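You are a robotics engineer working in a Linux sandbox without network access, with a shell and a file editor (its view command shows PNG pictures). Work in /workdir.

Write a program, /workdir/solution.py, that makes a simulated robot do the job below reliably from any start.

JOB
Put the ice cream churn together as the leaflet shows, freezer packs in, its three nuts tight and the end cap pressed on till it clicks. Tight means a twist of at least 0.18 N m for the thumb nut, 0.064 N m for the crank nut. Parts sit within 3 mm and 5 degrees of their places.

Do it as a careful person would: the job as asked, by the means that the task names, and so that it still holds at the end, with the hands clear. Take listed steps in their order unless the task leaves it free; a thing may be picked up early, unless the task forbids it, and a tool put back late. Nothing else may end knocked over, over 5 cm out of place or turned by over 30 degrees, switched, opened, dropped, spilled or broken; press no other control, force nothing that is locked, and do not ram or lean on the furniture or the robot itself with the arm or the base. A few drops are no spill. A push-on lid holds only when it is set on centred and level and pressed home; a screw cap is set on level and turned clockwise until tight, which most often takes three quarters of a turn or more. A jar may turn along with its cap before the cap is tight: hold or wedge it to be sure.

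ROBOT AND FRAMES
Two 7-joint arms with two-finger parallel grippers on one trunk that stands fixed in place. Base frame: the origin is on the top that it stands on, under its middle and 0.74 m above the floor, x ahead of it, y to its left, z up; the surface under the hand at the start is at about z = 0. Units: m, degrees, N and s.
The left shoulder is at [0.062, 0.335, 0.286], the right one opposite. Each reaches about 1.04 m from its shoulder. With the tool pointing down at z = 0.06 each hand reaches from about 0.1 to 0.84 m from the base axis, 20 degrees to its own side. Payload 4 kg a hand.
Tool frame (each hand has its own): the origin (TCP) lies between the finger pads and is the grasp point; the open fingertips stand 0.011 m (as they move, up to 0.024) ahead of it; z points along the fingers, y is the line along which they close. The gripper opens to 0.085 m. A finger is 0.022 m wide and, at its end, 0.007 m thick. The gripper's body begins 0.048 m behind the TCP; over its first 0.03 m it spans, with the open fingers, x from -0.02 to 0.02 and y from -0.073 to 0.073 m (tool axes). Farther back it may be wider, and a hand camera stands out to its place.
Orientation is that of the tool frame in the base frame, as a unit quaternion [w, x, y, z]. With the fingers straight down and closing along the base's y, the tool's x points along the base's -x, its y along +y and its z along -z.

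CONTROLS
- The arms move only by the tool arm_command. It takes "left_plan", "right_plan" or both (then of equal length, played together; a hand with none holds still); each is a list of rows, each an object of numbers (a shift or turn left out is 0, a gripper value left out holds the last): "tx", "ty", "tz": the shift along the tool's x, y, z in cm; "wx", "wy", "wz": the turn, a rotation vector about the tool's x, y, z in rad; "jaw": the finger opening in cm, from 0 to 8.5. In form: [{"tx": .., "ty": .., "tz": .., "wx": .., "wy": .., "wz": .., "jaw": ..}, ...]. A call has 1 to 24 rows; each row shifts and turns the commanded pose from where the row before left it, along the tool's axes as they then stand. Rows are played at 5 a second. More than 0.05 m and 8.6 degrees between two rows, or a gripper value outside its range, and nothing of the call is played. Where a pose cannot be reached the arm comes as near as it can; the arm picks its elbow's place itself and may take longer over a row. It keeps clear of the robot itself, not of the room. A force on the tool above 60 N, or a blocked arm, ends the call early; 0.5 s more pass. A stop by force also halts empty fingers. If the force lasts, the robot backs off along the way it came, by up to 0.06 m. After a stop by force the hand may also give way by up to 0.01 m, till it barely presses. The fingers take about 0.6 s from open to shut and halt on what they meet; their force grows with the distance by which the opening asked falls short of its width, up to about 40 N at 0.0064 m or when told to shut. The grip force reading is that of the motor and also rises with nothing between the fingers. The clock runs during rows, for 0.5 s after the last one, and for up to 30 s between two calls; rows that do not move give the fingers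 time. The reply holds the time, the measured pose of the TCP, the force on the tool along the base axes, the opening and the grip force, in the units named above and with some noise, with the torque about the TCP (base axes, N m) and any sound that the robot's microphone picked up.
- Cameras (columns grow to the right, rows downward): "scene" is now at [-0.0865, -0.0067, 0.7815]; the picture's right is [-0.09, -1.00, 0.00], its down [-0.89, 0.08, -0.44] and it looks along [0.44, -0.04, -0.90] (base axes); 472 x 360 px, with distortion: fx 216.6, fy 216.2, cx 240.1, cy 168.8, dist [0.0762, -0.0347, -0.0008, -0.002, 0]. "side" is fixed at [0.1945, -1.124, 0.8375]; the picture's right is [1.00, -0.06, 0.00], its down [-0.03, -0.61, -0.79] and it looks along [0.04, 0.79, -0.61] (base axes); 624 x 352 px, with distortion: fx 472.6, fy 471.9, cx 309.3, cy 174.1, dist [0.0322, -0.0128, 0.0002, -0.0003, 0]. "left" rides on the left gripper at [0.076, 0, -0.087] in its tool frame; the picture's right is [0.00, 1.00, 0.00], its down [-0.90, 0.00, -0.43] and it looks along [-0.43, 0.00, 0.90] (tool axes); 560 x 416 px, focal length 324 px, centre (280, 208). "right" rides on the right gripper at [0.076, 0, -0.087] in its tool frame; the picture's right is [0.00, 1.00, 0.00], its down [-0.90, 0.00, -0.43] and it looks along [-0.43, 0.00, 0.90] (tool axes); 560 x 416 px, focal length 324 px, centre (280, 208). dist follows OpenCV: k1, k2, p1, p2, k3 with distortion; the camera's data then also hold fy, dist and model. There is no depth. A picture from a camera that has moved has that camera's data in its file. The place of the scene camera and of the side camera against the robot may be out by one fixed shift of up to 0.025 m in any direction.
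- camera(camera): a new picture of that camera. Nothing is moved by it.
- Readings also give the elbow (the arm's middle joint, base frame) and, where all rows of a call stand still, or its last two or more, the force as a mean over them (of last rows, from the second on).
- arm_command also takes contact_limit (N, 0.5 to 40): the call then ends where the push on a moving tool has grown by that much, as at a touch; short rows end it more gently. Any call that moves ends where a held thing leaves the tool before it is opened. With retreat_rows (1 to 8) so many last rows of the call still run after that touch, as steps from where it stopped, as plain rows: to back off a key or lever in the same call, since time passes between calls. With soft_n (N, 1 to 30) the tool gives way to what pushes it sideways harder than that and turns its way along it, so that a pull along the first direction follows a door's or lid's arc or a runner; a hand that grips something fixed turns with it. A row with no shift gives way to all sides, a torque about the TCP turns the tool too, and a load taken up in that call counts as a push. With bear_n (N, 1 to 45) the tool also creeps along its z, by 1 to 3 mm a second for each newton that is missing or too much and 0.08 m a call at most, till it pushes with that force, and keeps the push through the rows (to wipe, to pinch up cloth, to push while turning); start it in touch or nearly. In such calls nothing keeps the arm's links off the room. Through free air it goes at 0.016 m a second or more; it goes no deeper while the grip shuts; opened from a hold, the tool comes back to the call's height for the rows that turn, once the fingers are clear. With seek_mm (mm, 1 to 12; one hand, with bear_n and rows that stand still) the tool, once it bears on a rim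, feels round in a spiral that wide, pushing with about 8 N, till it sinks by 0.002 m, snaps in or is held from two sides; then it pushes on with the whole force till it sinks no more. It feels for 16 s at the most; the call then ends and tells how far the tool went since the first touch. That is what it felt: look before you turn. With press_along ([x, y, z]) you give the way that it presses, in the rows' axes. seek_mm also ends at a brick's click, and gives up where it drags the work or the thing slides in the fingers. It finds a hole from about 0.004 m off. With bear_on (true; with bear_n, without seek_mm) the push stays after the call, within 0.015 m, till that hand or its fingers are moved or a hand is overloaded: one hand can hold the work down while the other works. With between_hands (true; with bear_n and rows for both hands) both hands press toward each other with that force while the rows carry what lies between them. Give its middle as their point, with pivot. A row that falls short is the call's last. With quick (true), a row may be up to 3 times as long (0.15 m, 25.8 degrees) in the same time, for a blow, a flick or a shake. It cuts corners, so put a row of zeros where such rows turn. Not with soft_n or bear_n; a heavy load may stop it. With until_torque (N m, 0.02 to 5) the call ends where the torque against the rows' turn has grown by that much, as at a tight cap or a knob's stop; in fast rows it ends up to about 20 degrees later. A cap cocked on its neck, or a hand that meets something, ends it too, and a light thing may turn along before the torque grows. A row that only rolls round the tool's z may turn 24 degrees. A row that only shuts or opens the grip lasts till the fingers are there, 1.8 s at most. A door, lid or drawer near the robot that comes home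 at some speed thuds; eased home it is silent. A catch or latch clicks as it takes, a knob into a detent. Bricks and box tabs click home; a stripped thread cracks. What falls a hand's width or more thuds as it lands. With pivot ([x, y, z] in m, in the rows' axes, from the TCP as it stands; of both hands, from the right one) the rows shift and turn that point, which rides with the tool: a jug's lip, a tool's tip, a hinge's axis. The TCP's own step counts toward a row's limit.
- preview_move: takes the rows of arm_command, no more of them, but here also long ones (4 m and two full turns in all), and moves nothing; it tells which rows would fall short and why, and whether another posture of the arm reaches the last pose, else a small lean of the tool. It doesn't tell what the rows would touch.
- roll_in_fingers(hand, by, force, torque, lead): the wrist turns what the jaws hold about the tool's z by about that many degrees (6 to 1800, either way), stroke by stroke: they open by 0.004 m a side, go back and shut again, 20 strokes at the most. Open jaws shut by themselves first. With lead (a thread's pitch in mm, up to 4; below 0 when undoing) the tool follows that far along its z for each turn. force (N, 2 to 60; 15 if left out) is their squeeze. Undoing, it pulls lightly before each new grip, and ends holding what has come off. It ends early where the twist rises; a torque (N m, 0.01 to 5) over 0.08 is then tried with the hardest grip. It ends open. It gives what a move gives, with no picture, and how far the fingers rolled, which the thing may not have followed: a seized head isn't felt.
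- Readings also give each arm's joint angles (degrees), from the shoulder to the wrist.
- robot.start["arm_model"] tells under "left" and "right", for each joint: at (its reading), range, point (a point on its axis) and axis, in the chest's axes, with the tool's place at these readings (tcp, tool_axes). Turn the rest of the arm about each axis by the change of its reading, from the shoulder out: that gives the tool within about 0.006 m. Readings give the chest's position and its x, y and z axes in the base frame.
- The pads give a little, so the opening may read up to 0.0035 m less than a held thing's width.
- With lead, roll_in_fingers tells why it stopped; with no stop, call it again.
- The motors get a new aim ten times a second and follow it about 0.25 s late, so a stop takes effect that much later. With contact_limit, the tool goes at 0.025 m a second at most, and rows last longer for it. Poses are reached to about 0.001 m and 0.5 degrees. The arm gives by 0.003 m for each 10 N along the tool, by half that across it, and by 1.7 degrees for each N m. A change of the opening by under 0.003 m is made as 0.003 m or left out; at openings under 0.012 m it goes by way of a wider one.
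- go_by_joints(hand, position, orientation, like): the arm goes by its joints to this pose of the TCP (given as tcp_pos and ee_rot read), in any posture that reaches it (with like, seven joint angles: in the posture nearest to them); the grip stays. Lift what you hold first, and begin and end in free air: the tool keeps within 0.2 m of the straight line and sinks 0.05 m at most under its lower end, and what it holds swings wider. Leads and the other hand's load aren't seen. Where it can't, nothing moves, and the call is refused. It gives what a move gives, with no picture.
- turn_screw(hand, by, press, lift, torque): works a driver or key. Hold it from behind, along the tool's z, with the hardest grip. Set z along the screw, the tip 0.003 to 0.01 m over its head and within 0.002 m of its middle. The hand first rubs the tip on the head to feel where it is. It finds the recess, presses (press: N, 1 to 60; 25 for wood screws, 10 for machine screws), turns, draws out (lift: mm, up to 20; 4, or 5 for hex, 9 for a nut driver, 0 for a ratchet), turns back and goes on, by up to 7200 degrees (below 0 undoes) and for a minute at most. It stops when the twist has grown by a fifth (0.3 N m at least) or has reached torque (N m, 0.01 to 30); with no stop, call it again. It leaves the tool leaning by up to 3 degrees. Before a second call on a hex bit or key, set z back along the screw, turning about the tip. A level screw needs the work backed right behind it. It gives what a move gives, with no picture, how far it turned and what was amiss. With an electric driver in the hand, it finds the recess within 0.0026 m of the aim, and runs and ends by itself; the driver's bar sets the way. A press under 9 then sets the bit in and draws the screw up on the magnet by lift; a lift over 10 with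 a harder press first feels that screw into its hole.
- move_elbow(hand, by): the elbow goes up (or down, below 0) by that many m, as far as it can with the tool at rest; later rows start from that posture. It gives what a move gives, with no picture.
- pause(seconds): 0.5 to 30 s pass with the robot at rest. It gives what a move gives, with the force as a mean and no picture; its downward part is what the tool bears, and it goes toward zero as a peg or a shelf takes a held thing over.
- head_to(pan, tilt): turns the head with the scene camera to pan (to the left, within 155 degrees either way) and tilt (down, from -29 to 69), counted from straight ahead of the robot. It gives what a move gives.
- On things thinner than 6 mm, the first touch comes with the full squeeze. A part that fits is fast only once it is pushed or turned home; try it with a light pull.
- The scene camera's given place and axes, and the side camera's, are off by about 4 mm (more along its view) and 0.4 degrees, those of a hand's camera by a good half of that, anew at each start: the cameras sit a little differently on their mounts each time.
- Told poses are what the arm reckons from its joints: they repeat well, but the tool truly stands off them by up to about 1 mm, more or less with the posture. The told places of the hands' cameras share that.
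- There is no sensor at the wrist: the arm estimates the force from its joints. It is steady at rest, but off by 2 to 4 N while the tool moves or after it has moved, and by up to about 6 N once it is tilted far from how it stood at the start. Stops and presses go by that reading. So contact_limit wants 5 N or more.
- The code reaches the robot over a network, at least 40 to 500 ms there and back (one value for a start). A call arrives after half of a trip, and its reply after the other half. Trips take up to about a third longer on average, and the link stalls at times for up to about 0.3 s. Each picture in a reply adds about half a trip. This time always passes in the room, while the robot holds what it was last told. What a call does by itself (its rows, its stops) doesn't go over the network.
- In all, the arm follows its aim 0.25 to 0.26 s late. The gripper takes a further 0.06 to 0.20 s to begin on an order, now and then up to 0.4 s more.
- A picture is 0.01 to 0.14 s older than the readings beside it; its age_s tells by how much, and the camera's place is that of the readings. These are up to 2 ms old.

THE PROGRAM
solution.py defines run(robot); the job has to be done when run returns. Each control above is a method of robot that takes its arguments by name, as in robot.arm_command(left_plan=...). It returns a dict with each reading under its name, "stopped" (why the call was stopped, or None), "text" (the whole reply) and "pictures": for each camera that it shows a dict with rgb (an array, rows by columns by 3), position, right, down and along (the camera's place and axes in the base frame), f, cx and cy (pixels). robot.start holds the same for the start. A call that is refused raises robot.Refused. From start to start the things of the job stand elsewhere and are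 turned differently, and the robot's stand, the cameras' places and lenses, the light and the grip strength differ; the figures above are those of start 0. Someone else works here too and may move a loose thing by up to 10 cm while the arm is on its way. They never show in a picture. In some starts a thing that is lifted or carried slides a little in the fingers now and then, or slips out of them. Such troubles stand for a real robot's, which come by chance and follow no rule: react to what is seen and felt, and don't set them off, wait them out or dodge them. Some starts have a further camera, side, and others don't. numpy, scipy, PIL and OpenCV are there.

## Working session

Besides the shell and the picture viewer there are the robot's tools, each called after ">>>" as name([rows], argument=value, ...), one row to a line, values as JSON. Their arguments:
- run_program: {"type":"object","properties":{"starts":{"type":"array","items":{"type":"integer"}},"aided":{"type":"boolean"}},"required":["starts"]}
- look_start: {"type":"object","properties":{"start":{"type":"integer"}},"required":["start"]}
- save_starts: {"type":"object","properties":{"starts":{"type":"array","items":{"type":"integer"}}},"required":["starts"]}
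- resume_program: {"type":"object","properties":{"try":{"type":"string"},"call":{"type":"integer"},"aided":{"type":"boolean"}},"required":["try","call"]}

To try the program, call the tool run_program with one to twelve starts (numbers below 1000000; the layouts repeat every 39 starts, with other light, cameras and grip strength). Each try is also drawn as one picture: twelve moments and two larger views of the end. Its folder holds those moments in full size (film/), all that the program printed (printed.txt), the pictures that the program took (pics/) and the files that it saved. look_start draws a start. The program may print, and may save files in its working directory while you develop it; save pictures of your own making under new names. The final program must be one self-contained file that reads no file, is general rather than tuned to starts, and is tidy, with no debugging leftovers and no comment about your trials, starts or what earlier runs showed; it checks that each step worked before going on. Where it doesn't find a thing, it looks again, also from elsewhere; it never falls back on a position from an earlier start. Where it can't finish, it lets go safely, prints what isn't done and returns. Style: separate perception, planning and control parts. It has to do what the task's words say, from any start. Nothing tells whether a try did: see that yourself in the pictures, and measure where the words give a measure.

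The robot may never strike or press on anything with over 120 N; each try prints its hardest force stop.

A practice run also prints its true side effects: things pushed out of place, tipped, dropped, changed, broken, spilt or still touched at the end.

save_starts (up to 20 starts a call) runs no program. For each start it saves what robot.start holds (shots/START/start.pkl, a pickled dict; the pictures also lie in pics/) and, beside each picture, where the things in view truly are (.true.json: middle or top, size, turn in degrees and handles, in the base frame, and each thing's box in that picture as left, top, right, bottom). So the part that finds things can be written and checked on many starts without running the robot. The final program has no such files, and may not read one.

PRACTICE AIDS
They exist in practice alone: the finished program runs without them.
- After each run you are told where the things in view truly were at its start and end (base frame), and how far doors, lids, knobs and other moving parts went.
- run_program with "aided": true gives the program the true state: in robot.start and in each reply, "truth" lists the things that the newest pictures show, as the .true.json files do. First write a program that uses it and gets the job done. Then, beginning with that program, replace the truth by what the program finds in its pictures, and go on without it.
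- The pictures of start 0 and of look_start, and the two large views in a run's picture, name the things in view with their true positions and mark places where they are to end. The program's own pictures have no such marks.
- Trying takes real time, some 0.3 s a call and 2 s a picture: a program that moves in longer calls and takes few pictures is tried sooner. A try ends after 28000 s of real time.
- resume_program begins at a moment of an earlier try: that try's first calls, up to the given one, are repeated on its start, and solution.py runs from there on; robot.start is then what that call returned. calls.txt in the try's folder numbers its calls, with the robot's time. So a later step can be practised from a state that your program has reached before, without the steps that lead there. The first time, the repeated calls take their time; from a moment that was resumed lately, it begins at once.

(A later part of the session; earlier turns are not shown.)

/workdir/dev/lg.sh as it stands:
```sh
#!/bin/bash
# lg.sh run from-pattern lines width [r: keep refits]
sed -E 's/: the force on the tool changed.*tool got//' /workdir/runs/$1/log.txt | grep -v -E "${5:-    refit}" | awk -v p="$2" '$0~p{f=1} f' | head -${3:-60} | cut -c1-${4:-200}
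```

>>> run_program(starts=[80,81,84,86,88,89,91,92,93,95,96,98])

```text
start 80: the program ran to its end; ended at 1578 s after 470 calls; force stops 0; side effects: none; picture: runs/019_start80/film.png
truly, at the start (base frame, m): churn tub middle [0.28, -0.034, 0.084], turned -12.0 degrees; cream can middle [0.424, 0.351, 0.067], turned -93.0 degrees; dasher shaft middle [0.462, 0.15, 0.101], turned -90.0 degrees; paddle middle [0.24, -0.31, 0.022], turned -45.0 degrees; paddle middle [0.388, -0.347, 0.022], turned -1.0 degrees; paddle middle [0.484, -0.306, 0.022], turned 100.0 degrees; can lid middle [0.28, 0.26, 0.019], turned -90.0 degrees; freezer pack middle [0.22, 0.15, 0.063], turned -90.0 degrees; freezer pack middle [0.28, 0.15, 0.063], turned -90.0 degrees; freezer pack middle [0.485, 0.213, 0.063], turned -161.0 degrees; freezer pack middle [0.384, 0.225, 0.063], turned 71.0 degrees; bridge middle [0.34, -0.215, 0.022], turned 0.0 degrees; bushing middle [0.225, -0.385, 0.017], turned -90.0 degrees; crank middle [0.385, -0.453, 0.04], turned -72.0 degrees; crank grip middle [0.466, -0.382, 0.031], turned 92.0 degrees; thumb nut middle [0.135, 0.213, 0.007], turned -95.0 degrees
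truly, at the end (base frame, m): churn tub middle [0.281, -0.034, 0.084], turned -12.0 degrees; cream can middle [0.28, -0.034, 0.071], turned -150.0 degrees; dasher shaft middle [0.28, -0.034, 0.107], turned -165.0 degrees; paddle middle [0.28, -0.034, 0.049], turned -70.0 degrees; paddle middle [0.28, -0.034, 0.105], turned 20.0 degrees; paddle middle [0.28, -0.034, 0.077], turned -160.0 degrees; can lid middle [0.281, -0.033, 0.135], turned -103.0 degrees; freezer pack middle [0.248, 0.018, 0.067], turned -148.0 degrees; freezer pack middle [0.333, 0.0, 0.067], turned 123.0 degrees; freezer pack middle [0.314, -0.086, 0.067], turned -147.0 degrees; freezer pack middle [0.229, -0.067, 0.067], turned 123.0 degrees; bridge middle [0.28, -0.034, 0.153], turned -12.0 degrees; bushing middle [0.281, -0.034, 0.158], turned -66.0 degrees; crank middle [0.314, -0.024, 0.198], turned 15.0 degrees; crank grip middle [0.347, -0.015, 0.197], turned 148.0 degrees; thumb nut middle [0.382, -0.056, 0.164], turned -153.0 degrees
0 troubles

start 81: the program ran to its end; ended at 1434 s after 448 calls; force stops 0; side effects: none; picture: runs/019_start81/film.png
truly, at the start (base frame, m): churn tub middle [0.294, 0.26, 0.084], turned -83.0 degrees; cream can middle [0.441, 0.626, 0.067], turned -156.0 degrees; dasher shaft middle [0.466, 0.451, 0.101], turned -92.0 degrees; paddle middle [0.24, -0.01, 0.022], turned -45.0 degrees; paddle middle [0.34, -0.01, 0.022], turned -45.0 degrees; paddle middle [0.44, -0.01, 0.022], turned -45.0 degrees; can lid middle [0.061, 0.479, 0.011], turned 137.0 degrees; freezer pack middle [0.224, 0.458, 0.063], turned -92.0 degrees; freezer pack middle [0.284, 0.457, 0.063], turned -92.0 degrees; freezer pack middle [0.346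, 0.625, 0.063], turned 96.0 degrees; freezer pack middle [0.404, 0.453, 0.063], turned -92.0 degrees; bridge middle [0.34, 0.085, 0.022], turned 0.0 degrees; bushing middle [0.457, -0.156, 0.017], turned -155.0 degrees; crank middle [0.386, -0.121, 0.04], turned 45.0 degrees; crank grip middle [0.468, -0.101, 0.031], turned 69.0 degrees; thumb nut middle [0.295, 0.656, 0.015], turned -92.0 degrees
truly, at the end (base frame, m): churn tub middle [0.295, 0.259, 0.084], turned -82.0 degrees; cream can middle [0.294, 0.259, 0.071], turned 94.0 degrees; dasher shaft middle [0.295, 0.259, 0.107], turned -49.0 degrees; paddle middle [0.295, 0.259, 0.105], turned 37.0 degrees; paddle middle [0.294, 0.259, 0.077], turned 37.0 degrees; paddle middle [0.294, 0.259, 0.049], turned -53.0 degrees; can lid middle [0.295, 0.259, 0.135], turned 128.0 degrees; freezer pack middle [0.333, 0.308, 0.067], turned -37.0 degrees; freezer pack middle [0.246, 0.296, 0.067], turned -127.0 degrees; freezer pack middle [0.344, 0.221, 0.067], turned 53.0 degrees; freezer pack middle [0.257, 0.209, 0.067], turned 143.0 degrees; bridge middle [0.295, 0.259, 0.153], turned -82.0 degrees; bushing middle [0.295, 0.259, 0.158], turned -116.0 degrees; crank middle [0.318, 0.233, 0.198], turned -49.0 degrees; crank grip middle [0.341, 0.208, 0.197], turned 104.0 degrees; thumb nut middle [0.309, 0.155, 0.164], turned 76.0 degrees
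0 troubles

start 84: the program ran to its end; ended at 1595 s after 463 calls; force stops 0; side effects: none; picture: runs/019_start84/film.png
truly, at the start (base frame, m): churn tub middle [0.3, -0.136, 0.084], turned -89.0 degrees; cream can middle [0.478, 0.22, 0.067], turned -165.0 degrees; dasher shaft middle [0.462, 0.05, 0.101], turned -90.0 degrees; paddle middle [0.217, -0.418, 0.022], turned -44.0 degrees; paddle middle [0.317, -0.416, 0.022], turned -44.0 degrees; paddle middle [0.417, -0.413, 0.022], turned -44.0 degrees; can lid middle [0.212, 0.152, 0.019], turned -14.0 degrees; freezer pack middle [0.22, 0.05, 0.063], turned -90.0 degrees; freezer pack middle [0.447, -0.038, 0.055], turned -22.0 degrees; freezer pack middle [0.331, 0.152, 0.063], turned -159.0 degrees; freezer pack middle [0.37, 0.257, 0.063], turned -49.0 degrees; bridge middle [0.315, -0.321, 0.022], turned 1.0 degrees; bushing middle [0.502, -0.531, 0.009], turned 170.0 degrees; crank middle [0.296, -0.549, 0.04], turned -69.0 degrees; crank grip middle [0.36, -0.569, 0.031], turned 31.0 degrees; thumb nut middle [0.041, 0.183, 0.007], turned 159.0 degrees
truly, at the end (base frame, m): churn tub middle [0.299, -0.136, 0.084], turned -88.0 degrees; cream can middle [0.299, -0.136, 0.071], turned 168.0 degrees; dasher shaft middle [0.299, -0.136, 0.107], turned -103.0 degrees; paddle middle [0.299, -0.136, 0.105], turned -15.0 degrees; paddle middle [0.299, -0.136, 0.077], turned -15.0 degrees; paddle middle [0.299, -0.136, 0.049], turned -15.0 degrees; can lid middle [0.299, -0.136, 0.135], turned -43.0 degrees; freezer pack middle [0.256, -0.18, 0.067], turned 137.0 degrees; freezer pack middle [0.254, -0.092, 0.067], turned 47.0 degrees; freezer pack middle [0.344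, -0.178, 0.067], turned -133.0 degrees; freezer pack middle [0.342, -0.09, 0.067], turned -43.0 degrees; bridge middle [0.298, -0.135, 0.153], turned 92.0 degrees; bushing middle [0.299, -0.135, 0.158], turned -87.0 degrees; crank middle [0.306, -0.102, 0.198], turned 78.0 degrees; crank grip middle [0.313, -0.068, 0.197], turned 83.0 degrees; thumb nut middle [0.302, -0.24, 0.164], turned 111.0 degrees
1 troubles

start 86: the program ran to its end; ended at 1686 s after 516 calls; force stops 0; side effects: none; picture: runs/019_start86/film.png
truly, at the start (base frame, m): churn tub middle [0.322, -0.04, 0.084], turned 2.0 degrees; cream can middle [0.41, 0.309, 0.067], turned 29.0 degrees; dasher shaft middle [0.464, 0.16, 0.101], turned -90.0 degrees; paddle middle [0.229, -0.291, 0.022], turned -49.0 degrees; paddle middle [0.329, -0.298, 0.022], turned -49.0 degrees; paddle middle [0.445, -0.355, 0.022], turned -171.0 degrees; can lid middle [0.08, 0.191, 0.011], turned -91.0 degrees; freezer pack middle [0.222, 0.159, 0.063], turned -90.0 degrees; freezer pack middle [0.282, 0.159, 0.063], turned -90.0 degrees; freezer pack middle [0.342, 0.159, 0.063], turned -90.0 degrees; freezer pack middle [0.464, 0.212, 0.063], turned 16.0 degrees; bridge middle [0.336, -0.203, 0.022], turned -4.0 degrees; bushing middle [0.215, -0.438, 0.017], turned -178.0 degrees; crank middle [0.302, -0.383, 0.04], turned -4.0 degrees; crank grip middle [0.475, -0.262, 0.031], turned -154.0 degrees; thumb nut middle [0.202, 0.335, 0.015], turned -14.0 degrees
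truly, at the end (base frame, m): churn tub middle [0.321, -0.042, 0.084], turned 1.0 degrees; cream can middle [0.321, -0.041, 0.071], turned -33.0 degrees; dasher shaft middle [0.321, -0.041, 0.107], turned -159.0 degrees; paddle middle [0.321, -0.041, 0.077], turned -71.0 degrees; paddle middle [0.321, -0.042, 0.105], turned -71.0 degrees; can lid middle [0.321, -0.042, 0.135], turned -137.0 degrees; freezer pack middle [0.364, 0.003, 0.067], turned -44.0 degrees; freezer pack middle [0.278, -0.087, 0.067], turned 136.0 degrees; freezer pack middle [0.365, -0.085, 0.067], turned -134.0 degrees; freezer pack middle [0.276, 0.001, 0.067], turned 45.0 degrees; bridge middle [0.322, -0.042, 0.153], turned 1.0 degrees; bushing middle [0.322, -0.042, 0.158], turned -179.0 degrees; crank middle [0.334, -0.074, 0.198], turned -69.0 degrees; crank grip middle [0.347, -0.106, 0.197], turned -137.0 degrees; thumb nut middle [0.217, -0.044, 0.164], turned -48.0 degrees; thumb nut middle [0.425, -0.039, 0.164], turned -162.0 degrees
1 troubles

start 88: the program ran to its end; ended at 932 s after 545 calls; force stops 0; side effects: none; picture: runs/019_start88/film.png
truly, at the start (base frame, m): churn tub middle [0.27, -0.137, 0.084], turned -87.0 degrees; cream can middle [0.461, 0.235, 0.067], turned -4.0 degrees; dasher shaft middle [0.462, 0.05, 0.101], turned -90.0 degrees; paddle middle [0.194, -0.419, 0.021], turned -154.0 degrees; paddle middle [0.35, -0.418, 0.022], turned -44.0 degrees; paddle middle [0.469, -0.464, 0.022], turned -29.0 degrees; can lid middle [0.048, 0.126, 0.011], turned -75.0 degrees; freezer pack middle [0.22, 0.05, 0.063], turned -90.0 degrees; freezer pack middle [0.387, 0.115, 0.063], turned -39.0 degrees; freezer pack middle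 [0.463, -0.072, 0.027], turned 101.0 degrees; freezer pack middle [0.323, 0.169, 0.063], turned 108.0 degrees; bridge middle [0.348, -0.323, 0.022], turned 1.0 degrees; bushing middle [0.421, -0.547, 0.017], turned 76.0 degrees; crank middle [0.374, -0.546, 0.04], turned 98.0 degrees; crank grip middle [0.317, -0.53, 0.031], turned 106.0 degrees; thumb nut middle [0.225, 0.25, 0.015], turned -90.0 degrees
truly, at the end (base frame, m): churn tub middle [0.27, -0.137, 0.084], turned -87.0 degrees; cream can middle [0.27, -0.136, 0.071], turned 45.0 degrees; dasher shaft middle [0.252, -0.16, 0.115], turned -126.0 degrees; paddle middle [0.194, -0.419, 0.021], turned -154.0 degrees; paddle middle [0.35, -0.418, 0.022], turned -44.0 degrees; paddle middle [0.469, -0.464, 0.022], turned -29.0 degrees; can lid middle [0.048, 0.126, 0.011], turned -75.0 degrees; freezer pack middle [0.22, 0.05, 0.063], turned -90.0 degrees; freezer pack middle [0.387, 0.115, 0.063], turned -39.0 degrees; freezer pack middle [0.463, -0.072, 0.027], turned 101.0 degrees; freezer pack middle [0.323, 0.169, 0.063], turned 108.0 degrees; bridge middle [0.348, -0.323, 0.022], turned 1.0 degrees; bushing middle [0.421, -0.547, 0.017], turned 76.0 degrees; crank middle [0.374, -0.546, 0.04], turned 98.0 degrees; crank grip middle [0.317, -0.53, 0.031], turned 106.0 degrees; thumb nut middle [0.225, 0.25, 0.015], turned -90.0 degrees
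Stopped, because the right hand missed its grip. Not fitted: shaft, paddle, paddle, paddle, lid, freezer pack, freezer pack, freezer pack, freezer pack, bridge, thumb nut, thumb nut, bushing, crank, crank grip, crank nut, end cap.
8 troubles

start 89: the program ran to its end; ended at 1994 s after 878 calls; force stops 0; side effects: ch bush on the floor; picture: runs/019_start89/film.png
truly, at the start (base frame, m): churn tub middle [0.329, 0.15, 0.084], turned -177.0 degrees; cream can middle [0.457, 0.555, 0.067], turned 94.0 degrees; dasher shaft middle [0.462, 0.35, 0.101], turned -90.0 degrees; paddle middle [0.24, -0.11, 0.022], turned -45.0 degrees; paddle middle [0.34, -0.11, 0.022], turned -45.0 degrees; paddle middle [0.469, -0.117, 0.022], turned -162.0 degrees; can lid middle [0.3, 0.461, 0.019], turned 93.0 degrees; freezer pack middle [0.22, 0.35, 0.063], turned -90.0 degrees; freezer pack middle [0.274, 0.269, 0.049], turned -176.0 degrees; freezer pack middle [0.34, 0.35, 0.063], turned -90.0 degrees; freezer pack middle [0.391, 0.446, 0.063], turned 42.0 degrees; bridge middle [0.34, -0.015, 0.022], turned 0.0 degrees; bushing middle [0.177, -0.209, 0.012], turned 143.0 degrees; crank middle [0.187, -0.274, 0.032], turned -2.0 degrees; crank grip middle [0.305, -0.263, 0.031], turned 88.0 degrees; thumb nut middle [0.028, 0.467, 0.007], turned 22.0 degrees
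truly, at the end (base frame, m): churn tub middle [0.329, 0.151, 0.084], turned -177.0 degrees; cream can middle [0.329, 0.15, 0.071], turned 22.0 degrees; dasher shaft middle [0.329, 0.15, 0.107], turned -146.0 degrees; paddle middle [0.329, 0.149, 0.105], turned 34.0 degrees; paddle middle [0.329, 0.149, 0.077], turned -56.0 degrees; paddle middle [0.329, 0.15, 0.049], turned -145.0 degrees; can lid middle [0.33, 0.149, 0.135], turned 41.0 degrees; freezer pack middle [0.288, 0.104, 0.067], turned 139.0 degrees; freezer pack middle [0.374, 0.109, 0.067], turned -132.0 degrees; freezer pack middle [0.37, 0.197, 0.067], turned -42.0 degrees; freezer pack middle [0.283, 0.192, 0.067], turned -131.0 degrees; bridge middle [0.329, 0.15, 0.153], turned 3.0 degrees; bushing middle [-3.413, 1.046, -1.476], turned 16.0 degrees; crank middle [0.187, -0.274, 0.032], turned -2.0 degrees; crank grip middle [0.305, -0.263, 0.031], turned 88.0 degrees; thumb nut middle [0.225, 0.145, 0.164], turned -78.0 degrees
Stopped, because the bushing is nowhere to be seen. Not fitted: bushing, crank, crank grip, crank nut, end cap.
9 troubles

start 91: the program ran to its end; ended at 1826 s after 553 calls; force stops 0; side effects: none; picture: runs/019_start91/film.png
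truly, at the start (base frame, m): churn tub middle [0.268, -0.044, 0.084], turned -163.0 degrees; cream can middle [0.394, 0.302, 0.067], turned 19.0 degrees; dasher shaft middle [0.462, 0.15, 0.101], turned -90.0 degrees; paddle middle [0.227, -0.325, 0.022], turned -45.0 degrees; paddle middle [0.327, -0.325, 0.022], turned -45.0 degrees; paddle middle [0.466, -0.362, 0.022], turned 92.0 degrees; can lid middle [0.271, 0.247, 0.019], turned 8.0 degrees; freezer pack middle [0.22, 0.15, 0.063], turned -90.0 degrees; freezer pack middle [0.28, 0.15, 0.063], turned -90.0 degrees; freezer pack middle [0.477, 0.026, 0.027], turned -86.0 degrees; freezer pack middle [0.414, 0.206, 0.063], turned 11.0 degrees; bridge middle [0.327, -0.23, 0.022], turned 0.0 degrees; bushing middle [0.212, -0.4, 0.017], turned -90.0 degrees; crank middle [0.306, -0.412, 0.04], turned 0.0 degrees; crank grip middle [0.353, -0.459, 0.031], turned 133.0 degrees; thumb nut middle [0.172, 0.346, 0.007], turned -125.0 degrees
truly, at the end (base frame, m): churn tub middle [0.268, -0.045, 0.084], turned -164.0 degrees; cream can middle [0.267, -0.045, 0.071], turned -39.0 degrees; dasher shaft middle [0.267, -0.045, 0.107], turned -163.0 degrees; paddle middle [0.267, -0.045, 0.049], turned -71.0 degrees; paddle middle [0.267, -0.045, 0.105], turned 19.0 degrees; paddle middle [0.267, -0.045, 0.077], turned 108.0 degrees; can lid middle [0.267, -0.045, 0.135], turned -6.0 degrees; freezer pack middle [0.237, -0.099, 0.067], turned 151.0 degrees; freezer pack middle [0.321, -0.075, 0.067], turned -119.0 degrees; freezer pack middle [0.213, -0.014, 0.067], turned -119.0 degrees; freezer pack middle [0.297, 0.009, 0.067], turned -28.0 degrees; bridge middle [0.267, -0.045, 0.153], turned 16.0 degrees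; bushing middle [0.267, -0.045, 0.158], turned -62.0 degrees; crank middle [0.3, -0.035, 0.198], turned 17.0 degrees; crank grip middle [0.333, -0.024, 0.197], turned -138.0 degrees; thumb nut middle [0.367, -0.016, 0.164], turned 127.0 degrees
11 troubles

start 92: the program ran to its end; ended at 1782 s after 623 calls; force stops 0; side effects: none; picture: runs/019_start92/film.png
truly, at the start (base frame, m): churn tub middle [0.298, 0.058, 0.084], turned -88.0 degrees; cream can middle [0.394, 0.443, 0.067], turned 172.0 degrees; dasher shaft middle [0.462, 0.25, 0.101], turned -90.0 degrees; paddle middle [0.22, -0.209, 0.022], turned -45.0 degrees; paddle middle [0.39, -0.231, 0.022], turned -86.0 degrees; paddle middle [0.183, -0.356, 0.022], turned 88.0 degrees; can lid middle [0.28, 0.36, 0.019], turned -90.0 degrees; freezer pack middle [0.22, 0.25, 0.063], turned -90.0 degrees; freezer pack middle [0.487, 0.317, 0.063], turned -137.0 degrees; freezer pack middle [0.374, 0.331, 0.063], turned -129.0 degrees; freezer pack middle [0.452, 0.165, 0.055], turned 164.0 degrees; bridge middle [0.32, -0.114, 0.022], turned 0.0 degrees; bushing middle [0.464, -0.38, 0.009], turned 56.0 degrees; crank middle [0.322, -0.376, 0.032], turned 176.0 degrees; crank grip middle [0.496, -0.32, 0.023], turned 68.0 degrees; thumb nut middle [0.225, 0.45, 0.015], turned -90.0 degrees
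truly, at the end (base frame, m): churn tub middle [0.298, 0.059, 0.084], turned -87.0 degrees; cream can middle [0.298, 0.06, 0.071], turned 99.0 degrees; dasher shaft middle [0.298, 0.059, 0.107], turned -146.0 degrees; paddle middle [0.298, 0.06, 0.077], turned -60.0 degrees; paddle middle [0.298, 0.06, 0.049], turned -60.0 degrees; paddle middle [0.298, 0.059, 0.105], turned -150.0 degrees; can lid middle [0.298, 0.059, 0.135], turned -101.0 degrees; freezer pack middle [0.341, 0.105, 0.067], turned 138.0 degrees; freezer pack middle [0.252, 0.101, 0.067], turned -133.0 degrees; freezer pack middle [0.256, 0.013, 0.067], turned 138.0 degrees; freezer pack middle [0.344, 0.018, 0.067], turned -132.0 degrees; bridge middle [0.299, 0.059, 0.153], turned -87.0 degrees; bushing middle [0.299, 0.059, 0.158], turned 125.0 degrees; crank middle [0.318, 0.03, 0.198], turned -56.0 degrees; crank grip middle [0.338, 0.002, 0.197], turned 133.0 degrees; thumb nut middle [0.303, -0.045, 0.164], turned -136.0 degrees
16 troubles

start 93: the program ran to its end; ended at 2223 s after 667 calls; force stops 0; side effects: none; picture: runs/019_start93/film.png
truly, at the start (base frame, m): churn tub middle [0.244, 0.166, 0.084], turned 177.0 degrees; cream can middle [0.399, 0.491, 0.067], turned 178.0 degrees; dasher shaft middle [0.412, 0.35, 0.101], turned -90.0 degrees; paddle middle [0.19, -0.11, 0.022], turned -45.0 degrees; paddle middle [0.29, -0.11, 0.022], turned -45.0 degrees; paddle middle [0.453, -0.107, 0.02], turned 101.0 degrees; can lid middle [0.171, 0.453, 0.019], turned -86.0 degrees; freezer pack middle [0.17, 0.35, 0.063], turned -90.0 degrees; freezer pack middle [0.414, 0.231, 0.027], turned 80.0 degrees; freezer pack middle [0.261, 0.506, 0.063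], turned 173.0 degrees; freezer pack middle [0.299, 0.45, 0.063], turned 93.0 degrees; bridge middle [0.29, -0.015, 0.022], turned 0.0 degrees; bushing middle [0.175, -0.185, 0.017], turned -90.0 degrees; crank middle [0.324, -0.236, 0.04], turned 90.0 degrees; crank grip middle [0.261, -0.241, 0.031], turned 62.0 degrees; thumb nut middle [0.073, 0.418, 0.007], turned 8.0 degrees
truly, at the end (base frame, m): churn tub middle [0.244, 0.167, 0.084], turned 177.0 degrees; cream can middle [0.243, 0.166, 0.071], turned 41.0 degrees; dasher shaft middle [0.243, 0.166, 0.107], turned -147.0 degrees; paddle middle [0.243, 0.166, 0.077], turned -54.0 degrees; paddle middle [0.243, 0.166, 0.049], turned -54.0 degrees; paddle middle [0.243, 0.166, 0.105], turned 126.0 degrees; can lid middle [0.244, 0.167, 0.135], turned -100.0 degrees; freezer pack middle [0.198, 0.124, 0.067], turned 132.0 degrees; freezer pack middle [0.286, 0.121, 0.067], turned 42.0 degrees; freezer pack middle [0.29, 0.209, 0.067], turned 133.0 degrees; freezer pack middle [0.202, 0.213, 0.067], turned 43.0 degrees; bridge middle [0.244, 0.167, 0.153], turned -3.0 degrees; bushing middle [0.243, 0.167, 0.158], turned -66.0 degrees; crank middle [0.272, 0.185, 0.198], turned 33.0 degrees; crank grip middle [0.301, 0.204, 0.197], turned 91.0 degrees; thumb nut middle [0.14, 0.172, 0.164], turned 107.0 degrees
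13 troubles

start 95: the program ran to its end; ended at 1107 s after 284 calls; force stops 0; side effects: none; picture: runs/019_start95/film.png
truly, at the start (base frame, m): churn tub middle [0.242, 0.063, 0.084], turned 171.0 degrees; cream can middle [0.376, 0.402, 0.067], turned -159.0 degrees; dasher shaft middle [0.449, 0.25, 0.101], turned -90.0 degrees; paddle middle [0.179, -0.273, 0.02], turned 5.0 degrees; paddle middle [0.34, -0.21, 0.022], turned -45.0 degrees; paddle middle [0.44, -0.21, 0.022], turned -45.0 degrees; can lid middle [0.252, 0.369, 0.019], turned -7.0 degrees; freezer pack middle [0.207, 0.25, 0.063], turned -90.0 degrees; freezer pack middle [0.267, 0.25, 0.063], turned -90.0 degrees; freezer pack middle [0.327, 0.25, 0.063], turned -90.0 degrees; freezer pack middle [0.453, 0.127, 0.011], turned -174.0 degrees; bridge middle [0.34, -0.115, 0.022], turned 0.0 degrees; bushing middle [0.346, -0.355, 0.017], turned -100.0 degrees; crank middle [0.319, -0.297, 0.04], turned 0.0 degrees; crank grip middle [0.438, -0.316, 0.031], turned -151.0 degrees; thumb nut middle [0.212, 0.45, 0.015], turned -90.0 degrees
truly, at the end (base frame, m): churn tub middle [0.242, 0.063, 0.084], turned 171.0 degrees; cream can middle [0.243, 0.064, 0.071], turned 132.0 degrees; dasher shaft middle [0.243, 0.064, 0.107], turned -142.0 degrees; paddle middle [0.179, -0.273, 0.02], turned 5.0 degrees; paddle middle [0.242, 0.064, 0.049], turned -53.0 degrees; paddle middle [0.243, 0.065, 0.077], turned -52.0 degrees; can lid middle [0.252, 0.369, 0.019], turned -7.0 degrees; freezer pack middle [0.207, 0.25, 0.063], turned -90.0 degrees; freezer pack middle [0.267, 0.25, 0.063], turned -90.0 degrees; freezer pack middle [0.327, 0.25, 0.063], turned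 -90.0 degrees; freezer pack middle [0.453, 0.127, 0.011], turned -174.0 degrees; bridge middle [0.34, -0.115, 0.022], turned 0.0 degrees; bushing middle [0.346, -0.355, 0.017], turned -101.0 degrees; crank middle [0.318, -0.297, 0.04], turned 0.0 degrees; crank grip middle [0.438, -0.316, 0.031], turned -151.0 degrees; thumb nut middle [0.212, 0.45, 0.015], turned -90.0 degrees
Stopped, because the paddle is hard to make out. Not fitted: paddle, lid, freezer pack, freezer pack, freezer pack, freezer pack, bridge, thumb nut, thumb nut, bushing, crank, crank grip, crank nut, end cap.
9 troubles

start 96: the program ran to its end; ended at 1820 s after 603 calls; force stops 0; side effects: none; picture: runs/019_start96/film.png
truly, at the start (base frame, m): churn tub middle [0.294, -0.123, 0.084], turned -172.0 degrees; cream can middle [0.453, 0.234, 0.067], turned 17.0 degrees; dasher shaft middle [0.43, 0.051, 0.101], turned -92.0 degrees; paddle middle [0.196, -0.381, 0.022], turned -4.0 degrees; paddle middle [0.302, -0.385, 0.022], turned 178.0 degrees; paddle middle [0.463, -0.413, 0.022], turned 107.0 degrees; can lid middle [0.267, 0.164, 0.019], turned 176.0 degrees; freezer pack middle [0.188, 0.06, 0.063], turned -92.0 degrees; freezer pack middle [0.383, 0.114, 0.063], turned -34.0 degrees; freezer pack middle [0.308, 0.056, 0.063], turned -92.0 degrees; freezer pack middle [0.315, 0.258, 0.063], turned -180.0 degrees; bridge middle [0.325, -0.278, 0.022], turned 0.0 degrees; bushing middle [0.209, -0.447, 0.017], turned -90.0 degrees; crank middle [0.302, -0.459, 0.04], turned 0.0 degrees; crank grip middle [0.416, -0.5, 0.031], turned 177.0 degrees; thumb nut middle [0.086, 0.233, 0.007], turned 18.0 degrees
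truly, at the end (base frame, m): churn tub middle [0.294, -0.123, 0.084], turned -173.0 degrees; cream can middle [0.294, -0.124, 0.071], turned 9.0 degrees; dasher shaft middle [0.294, -0.123, 0.107], turned -117.0 degrees; paddle middle [0.294, -0.123, 0.105], turned 66.0 degrees; paddle middle [0.294, -0.124, 0.077], turned 156.0 degrees; paddle middle [0.294, -0.124, 0.049], turned 156.0 degrees; can lid middle [0.294, -0.123, 0.135], turned 160.0 degrees; freezer pack middle [0.256, -0.172, 0.067], turned -38.0 degrees; freezer pack middle [0.333, -0.075, 0.067], turned -38.0 degrees; freezer pack middle [0.245, -0.085, 0.067], turned -128.0 degrees; freezer pack middle [0.343, -0.161, 0.067], turned -128.0 degrees; bridge middle [0.293, -0.123, 0.153], turned 7.0 degrees; bushing middle [0.294, -0.123, 0.158], turned -111.0 degrees; crank middle [0.309, -0.092, 0.198], turned 63.0 degrees; crank grip middle [0.325, -0.061, 0.197], turned -115.0 degrees; thumb nut middle [0.191, -0.136, 0.164], turned 2.0 degrees
6 troubles

start 98: the program ran to its end; ended at 1723 s after 500 calls; force stops 0; side effects: none; picture: runs/019_start98/film.png
truly, at the start (base frame, m): churn tub middle [0.327, -0.038, 0.084], turned 95.0 degrees; cream can middle [0.435, 0.338, 0.067], turned 31.0 degrees; dasher shaft middle [0.451, 0.167, 0.101], turned -87.0 degrees; paddle middle [0.24, -0.31, 0.022], turned -45.0 degrees; paddle middle [0.34, -0.31, 0.022], turned -45.0 degrees; paddle middle [0.503, -0.504, 0.014], turned 156.0 degrees; can lid middle [0.263, 0.266, 0.019], turned -87.0 degrees; freezer pack middle [0.209, 0.153, 0.063], turned -87.0 degrees; freezer pack middle [0.269, 0.156, 0.063], turned -87.0 degrees; freezer pack middle [0.329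, 0.16, 0.063], turned -87.0 degrees; freezer pack middle [0.468, 0.133, 0.063], turned 5.0 degrees; bridge middle [0.34, -0.215, 0.022], turned 0.0 degrees; bushing middle [0.225, -0.385, 0.017], turned -90.0 degrees; crank middle [0.225, -0.461, 0.04], turned -75.0 degrees; crank grip middle [0.465, -0.401, 0.031], turned 15.0 degrees; thumb nut middle [0.108, 0.187, 0.007], turned -156.0 degrees
truly, at the end (base frame, m): churn tub middle [0.327, -0.038, 0.084], turned 95.0 degrees; cream can middle [0.327, -0.037, 0.071], turned -25.0 degrees; dasher shaft middle [0.327, -0.037, 0.107], turned -157.0 degrees; paddle middle [0.327, -0.037, 0.049], turned -64.0 degrees; paddle middle [0.327, -0.037, 0.105], turned 27.0 degrees; paddle middle [0.327, -0.037, 0.077], turned -153.0 degrees; can lid middle [0.328, -0.038, 0.135], turned -111.0 degrees; freezer pack middle [0.287, -0.086, 0.067], turned 140.0 degrees; freezer pack middle [0.375, -0.077, 0.067], turned -130.0 degrees; freezer pack middle [0.367, 0.01, 0.067], turned -40.0 degrees; freezer pack middle [0.279, 0.001, 0.067], turned 50.0 degrees; bridge middle [0.328, -0.037, 0.153], turned -85.0 degrees; bushing middle [0.327, -0.037, 0.158], turned -54.0 degrees; crank middle [0.341, -0.069, 0.198], turned -67.0 degrees; crank grip middle [0.355, -0.101, 0.197], turned 45.0 degrees; thumb nut middle [0.318, 0.065, 0.164], turned 147.0 degrees
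1 troubles
```

```bash
cd /workdir; for s in 84 86 88 89 91 92 93 95 96 98; do echo "== $s"; awk '/^== step/{st=$3" "$4" "$5} /TROUBLE/{print st": "$0}' runs/019_start$s/log.txt | cut -c1-120; done; grep -h -A1 "heard" runs/019_start*/log.txt | grep press | cut -c1-100
```

```text
== 84
3 paddle call:   TROUBLE 80 v20 the right hand missed its grip
== 86
11 bridge call:   TROUBLE 239 v45 the bridge slipped out of the fingers
== 88
2 shaft call:   TROUBLE 58 v17 the shaft slipped out of the fingers
2 shaft call:   TROUBLE 140 v52 the shaft is not where it was
2 shaft call:   TROUBLE 214 v84 the shaft is nowhere to be seen
2 shaft call:   TROUBLE 278 v112 the shaft is nowhere to be seen
2 shaft call:   TROUBLE 342 v140 the shaft is nowhere to be seen
2 shaft call:   TROUBLE 406 v168 the shaft is nowhere to be seen
2 shaft call:   TROUBLE 470 v196 the shaft is nowhere to be seen
2 shaft call:   TROUBLE 543 v225 the right hand missed its grip
== 89
10 freezer pack:   TROUBLE 226 v42 the freezer pack slipped out of the fingers
14 bushing call:   TROUBLE 417 v83 the bushing slipped out of the fingers
14 bushing call:   TROUBLE 492 v115 the bushing is nowhere to be seen
14 bushing call:   TROUBLE 556 v143 the bushing is nowhere to be seen
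14 bushing call:   TROUBLE 620 v171 the bushing is nowhere to be seen
14 bushing call:   TROUBLE 684 v199 the bushing is nowhere to be seen
14 bushing call:   TROUBLE 748 v227 the bushing is nowhere to be seen
14 bushing call:   TROUBLE 812 v255 the bushing is nowhere to be seen
14 bushing call:   TROUBLE 876 v283 the bushing is nowhere to be seen
== 91
4 paddle call:   TROUBLE 98 v22 the right hand missed its grip
10 freezer pack:   TROUBLE 228 v42 the right arm refused a move: it found no way there; nothing moved
10 freezer pack:   TROUBLE 230 v42 the right arm refused a move: it found no way there; nothing moved
10 freezer pack:   TROUBLE 232 v42 the right arm refused a move: it found no way there; nothing moved
10 freezer pack:   TROUBLE 233 v42 the freezer pack slipped out of the fingers
10 freezer pack:   TROUBLE 256 v48 the right arm refused a move: it found no way there; nothing moved
10 freezer pack:   TROUBLE 258 v48 the right arm refused a move: it found no way there; nothing moved
10 freezer pack:   TROUBLE 260 v48 the right arm refused a move: it found no way there; nothing moved
10 freezer pack:   TROUBLE 262 v48 the right arm refused a move: it found no way there; nothing moved
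10 freezer pack:   TROUBLE 262 v48 the right arm finds no way
13 thumb nut:   TROUBLE 375 v66 the left arm finds no way
== 92
5 paddle call:   TROUBLE 104 v24 the left arm refused a move: it found no way there; nothing moved
5 paddle call:   TROUBLE 106 v24 the left arm refused a move: it found no way there; nothing moved
5 paddle call:   TROUBLE 108 v24 the left arm refused a move: it found no way there; nothing moved
5 paddle call:   TROUBLE 110 v24 the left arm refused a move: it found no way there; nothing moved
5 paddle call:   TROUBLE 110 v24 the left arm finds no way
5 paddle call:   TROUBLE 111 v24 the left arm refused a move: it found no way there; nothing moved
5 paddle call:   TROUBLE 113 v24 the left arm refused a move: it found no way there; nothing moved
5 paddle call:   TROUBLE 114 v24 the left arm refused a move: it found no way there; nothing moved
5 paddle call:   TROUBLE 115 v24 the left arm refused a move: it found no way there; nothing moved
5 paddle call:   TROUBLE 115 v24 the left arm finds no way
12 thumb nut:   TROUBLE 301 v52 the thumb nut slipped out of the fingers
13 thumb nut:   TROUBLE 373 v69 the right arm refused a move: it found no way there; nothing moved
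13 thumb nut:   TROUBLE 375 v69 the right arm refused a move: it found no way there; nothing moved
13 thumb nut:   TROUBLE 377 v69 the right arm refused a move: it found no way there; nothing moved
13 thumb nut:   TROUBLE 379 v69 the right arm refused a move: it found no way there; nothing moved
13 thumb nut:   TROUBLE 379 v69 the right arm finds no way
== 93
6 lid call:   TROUBLE 134 v29 the left hand missed its grip
15 crank call:   TROUBLE 441 v82 the crank does not go into its place
18 end cap:   TROUBLE 568 v105 the left arm refused a move: it found no way there; nothing moved
18 end cap:   TROUBLE 570 v105 the left arm refused a move: it found no way there; nothing moved
18 end cap:   TROUBLE 572 v105 the left arm refused a move: it found no way there; nothing moved
18 end cap:   TROUBLE 574 v105 the left arm refused a move: it found no way there; nothing moved
18 end cap:   TROUBLE 574 v105 the left arm finds no way
18 end cap:   TROUBLE 575 v105 the left arm refused a move: it found no way there; nothing moved
18 end cap:   TROUBLE 599 v109 the right hand missed its grip
18 end cap:   TROUBLE 612 v112 the right arm refused a move: it found no way there; nothing moved
18 end cap:   TROUBLE 614 v112 the right arm refused a move: it found no way there; nothing moved
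18 end cap:   TROUBLE 616 v112 the right arm refused a move: it found no way there; nothing moved
18 end cap:   TROUBLE 617 v112 the end cap slipped out of the fingers
== 95
4 paddle call:   TROUBLE 98 v23 the left hand missed its grip
5 paddle call:   TROUBLE 138 v32 the paddle is hard to make out
5 paddle call:   TROUBLE 159 v37 the paddle is hard to make out
5 paddle call:   TROUBLE 179 v42 the paddle is hard to make out
5 paddle call:   TROUBLE 199 v47 the paddle is hard to make out
5 paddle call:   TROUBLE 219 v52 the paddle is hard to make out
5 paddle call:   TROUBLE 240 v57 the paddle is hard to make out
5 paddle call:   TROUBLE 260 v62 the paddle is hard to make out
5 paddle call:   TROUBLE 282 v67 the paddle is hard to make out
== 96
18 end cap:   TROUBLE 461 v89 the right hand missed its grip
18 end cap:   TROUBLE 472 v91 the right hand missed its grip
18 end cap:   TROUBLE 501 v97 the right hand missed its grip
18 end cap:   TROUBLE 512 v99 the right hand missed its grip
18 end cap:   TROUBLE 523 v101 the right hand missed its grip
18 end cap:   TROUBLE 534 v103 the right hand missed its grip
== 98
4 paddle call:   TROUBLE 95 v22 the right hand missed its grip
  press 30 True [3.7 -1.3 -5.9][-0.7 -1.2 0.2] [5.9 0.7 20.1]
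  press 20 True [1.8 -1.5 -4.9][-0.4 -0.2 -0.1] [3.3 -3.3 12.8]
  press 20 True [1.2 2.1 -4.9][0.3 -0.5 0.1] [0.5 2.2 14.2]
  press 30 True [2.0 -1.5 -5.0][0.1 0.1 -0.3] [6.0 -4.8 17.6]
  press 20 True [3.1 1.7 -4.4][0.7 -0.8 -0.2] [6.6 1.9 13.5]
  press 30 True [1.4 -3.3 -5.3][-1.0 -0.5 -0.1] [5.3 -4.7 19.5]
  press 20 True [3.8 -0.3 -3.7][0.0 -0.6 0.4] [6.0 3.1 12.1]
  press 30 True [2.5 3.2 -5.7][0.7 -0.6 0.0] [1.7 3.9 19.6]
  press 30 True [2.6 -1.3 -5.0][-0.0 -0.5 -0.5] [1.8 -8.6 17.4]
```

```bash
cd /workdir; dev/lg.sh 019_start88 "step 2" 48 170; dev/lg.sh 019_start95 "step 5" 26 170
```

```text
== step 2 shaft call 45 t 108 real 277 rss 209
  plan right [461.9 50.6 101.0] pitch 0 hold 1 cost 0.338 final 0.6s
  update v16 shaft True [-0.5 -0.4 -0.0][-0.0 0.0 1.1] tilt 0.00156 score 0.766
  plan right [461.4 50.2 101.0] pitch 0 hold 0 cost 0.297 final 0.6s
  update v17 shaft True [-0.2 -0.2 0.0][0.0 -0.0 -0.4] tilt 0.00157 score 0.748
  plan right [461.2 50.0 101.0] pitch 0 hold 0 cost 0.311 final 0.5s
  close right w 8.2
  grip 56 w 8.2 [0.1 1.1 0.3][0.3 -0.3 -0.1]
  # 58 go_b r {} F [-0.9 0.1 -0.9]  heard: thud|stopped (right hand): the held thing left the tool; the commanded pose is now the measured one
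  TROUBLE 58 v17 the shaft slipped out of the fingers
  swing right [42.3 -2.3 -0.5 106.4 0.3 75.4 20.8] [43.9 -2.3 -0.0 106.5 0.2 75.3 19.4]
  measure v18 shaft [2.9 3.3 0.5][1.7 -2.7 -0.4] sup 0.494 130
  found v50 shaft [466.2 36.0 101.0] tilt 0.00014 0.507
== step 2 shaft call 134 t 247 real 451 rss 256
  plan right [466.2 36.0 101.0] pitch 0 hold 0 cost 0.594 final 0.5s
  update v51 shaft False [0.0 0.0 0.0][0.0 0.0 0.0] tilt 0.00014 score 0.507
  update v52 shaft False [0.0 0.0 0.0][0.0 0.0 0.0] tilt 0.00014 score 0.507
  TROUBLE 140 v52 the shaft is not where it was
  TROUBLE 214 v84 the shaft is nowhere to be seen
== step 2 shaft call 214 t 378 real 610 rss 274
  TROUBLE 278 v112 the shaft is nowhere to be seen
== step 2 shaft call 278 t 484 real 738 rss 274
  TROUBLE 342 v140 the shaft is nowhere to be seen
== step 2 shaft call 342 t 588 real 865 rss 274
  TROUBLE 406 v168 the shaft is nowhere to be seen
== step 2 shaft call 406 t 694 real 990 rss 279
  TROUBLE 470 v196 the shaft is nowhere to be seen
== step 2 shaft call 470 t 801 real 1119 rss 279
  found v224 shaft [467.3 36.9 98.0] tilt 2.82e-05 0.435
  plan right [467.3 36.9 98.0] pitch 0 hold 0 cost 0.598 final 0.6s
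  update v225 shaft True [1.1 12.9 3.0][0.0 0.0 0.4] tilt 0.000594 score 0.505
  plan right [468.3 49.8 101.0] pitch 0 hold 0 cost 0.308 final 0.6s
  TROUBLE 543 v225 the right hand missed its grip
  close right w 21.8
== end 545 t 932 real 1282 rss 280
== step 5 paddle call 117 t 258 real 511 rss 208
  plan left [180.0 -272.7 19.9] pitch -20 hold 0 cost 2.75 final 0.2s
  update v28 paddle True [0.0 -1.1 0.4][-0.6 -0.8 0.2] tilt 12.2 score 0.738
  plan left [179.8 -273.7 20.3] pitch -20 hold 0 cost 5.01 final 0.2s
  update v29 paddle True [-1.1 -0.0 0.3][1.8 1.7 -0.0] tilt 10.7 score 0.779
  plan left [179.1 -274.1 20.7] pitch -20 hold 0 cost 2.93 final 0.2s
  update v30 paddle True [1.1 0.1 -0.3][-1.5 -1.8 -0.2] tilt 12.3 score 0.747
  plan left [179.8 -273.6 20.3] pitch -20 hold 0 cost 5.07 final 0.2s
  update v31 paddle True [-0.8 -0.1 0.4][1.1 1.8 0.2] tilt 10.6 score 0.778
  plan left [179.4 -274.0 20.8] pitch -20 hold 0 cost 2.94 final 0.2s
  update v32 paddle True [0.8 0.1 -0.2][-1.0 -1.7 -0.2] tilt 12.3 score 0.76
  TROUBLE 138 v32 the paddle is hard to make out
== step 5 paddle call 138 t 356 real 604 rss 208
  plan left [179.8 -273.6 20.5] pitch -20 hold 0 cost 5.07 final 0.2s
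  update v33 paddle True [-0.9 -0.2 0.2][1.6 1.9 0.3] tilt 10.5 score 0.789
  plan left [179.4 -274.2 20.8] pitch -20 hold 0 cost 2.94 final 0.2s
  update v34 paddle True [0.9 -0.1 -0.3][-1.4 -2.1 -0.3] tilt 12.4 score 0.753
  plan left [179.7 -273.9 20.5] pitch -20 hold 0 cost 5.07 final 0.2s
  update v35 paddle True [-1.0 0.1 0.1][1.5 2.0 0.4] tilt 10.6 score 0.773
  plan left [179.2 -274.2 20.7] pitch -20 hold 0 cost 2.94 final 0.2s
  update v36 paddle True [0.9 0.5 -0.2][-1.6 -1.8 -0.4] tilt 12.2 score 0.752
  plan left [179.7 -273.3 20.4] pitch -20 hold 0 cost 5.11 final 0.2s
  update v37 paddle True [-0.6 -0.7 -0.1][1.3 1.9 0.3] tilt 10.4 score 0.769
  TROUBLE 159 v37 the paddle is hard to make out
== step 5 paddle call 159 t 462 real 710 rss 208
  plan left [179.5 -274.4 20.4] pitch -20 hold 0 cost 2.94 final 0.2s
```

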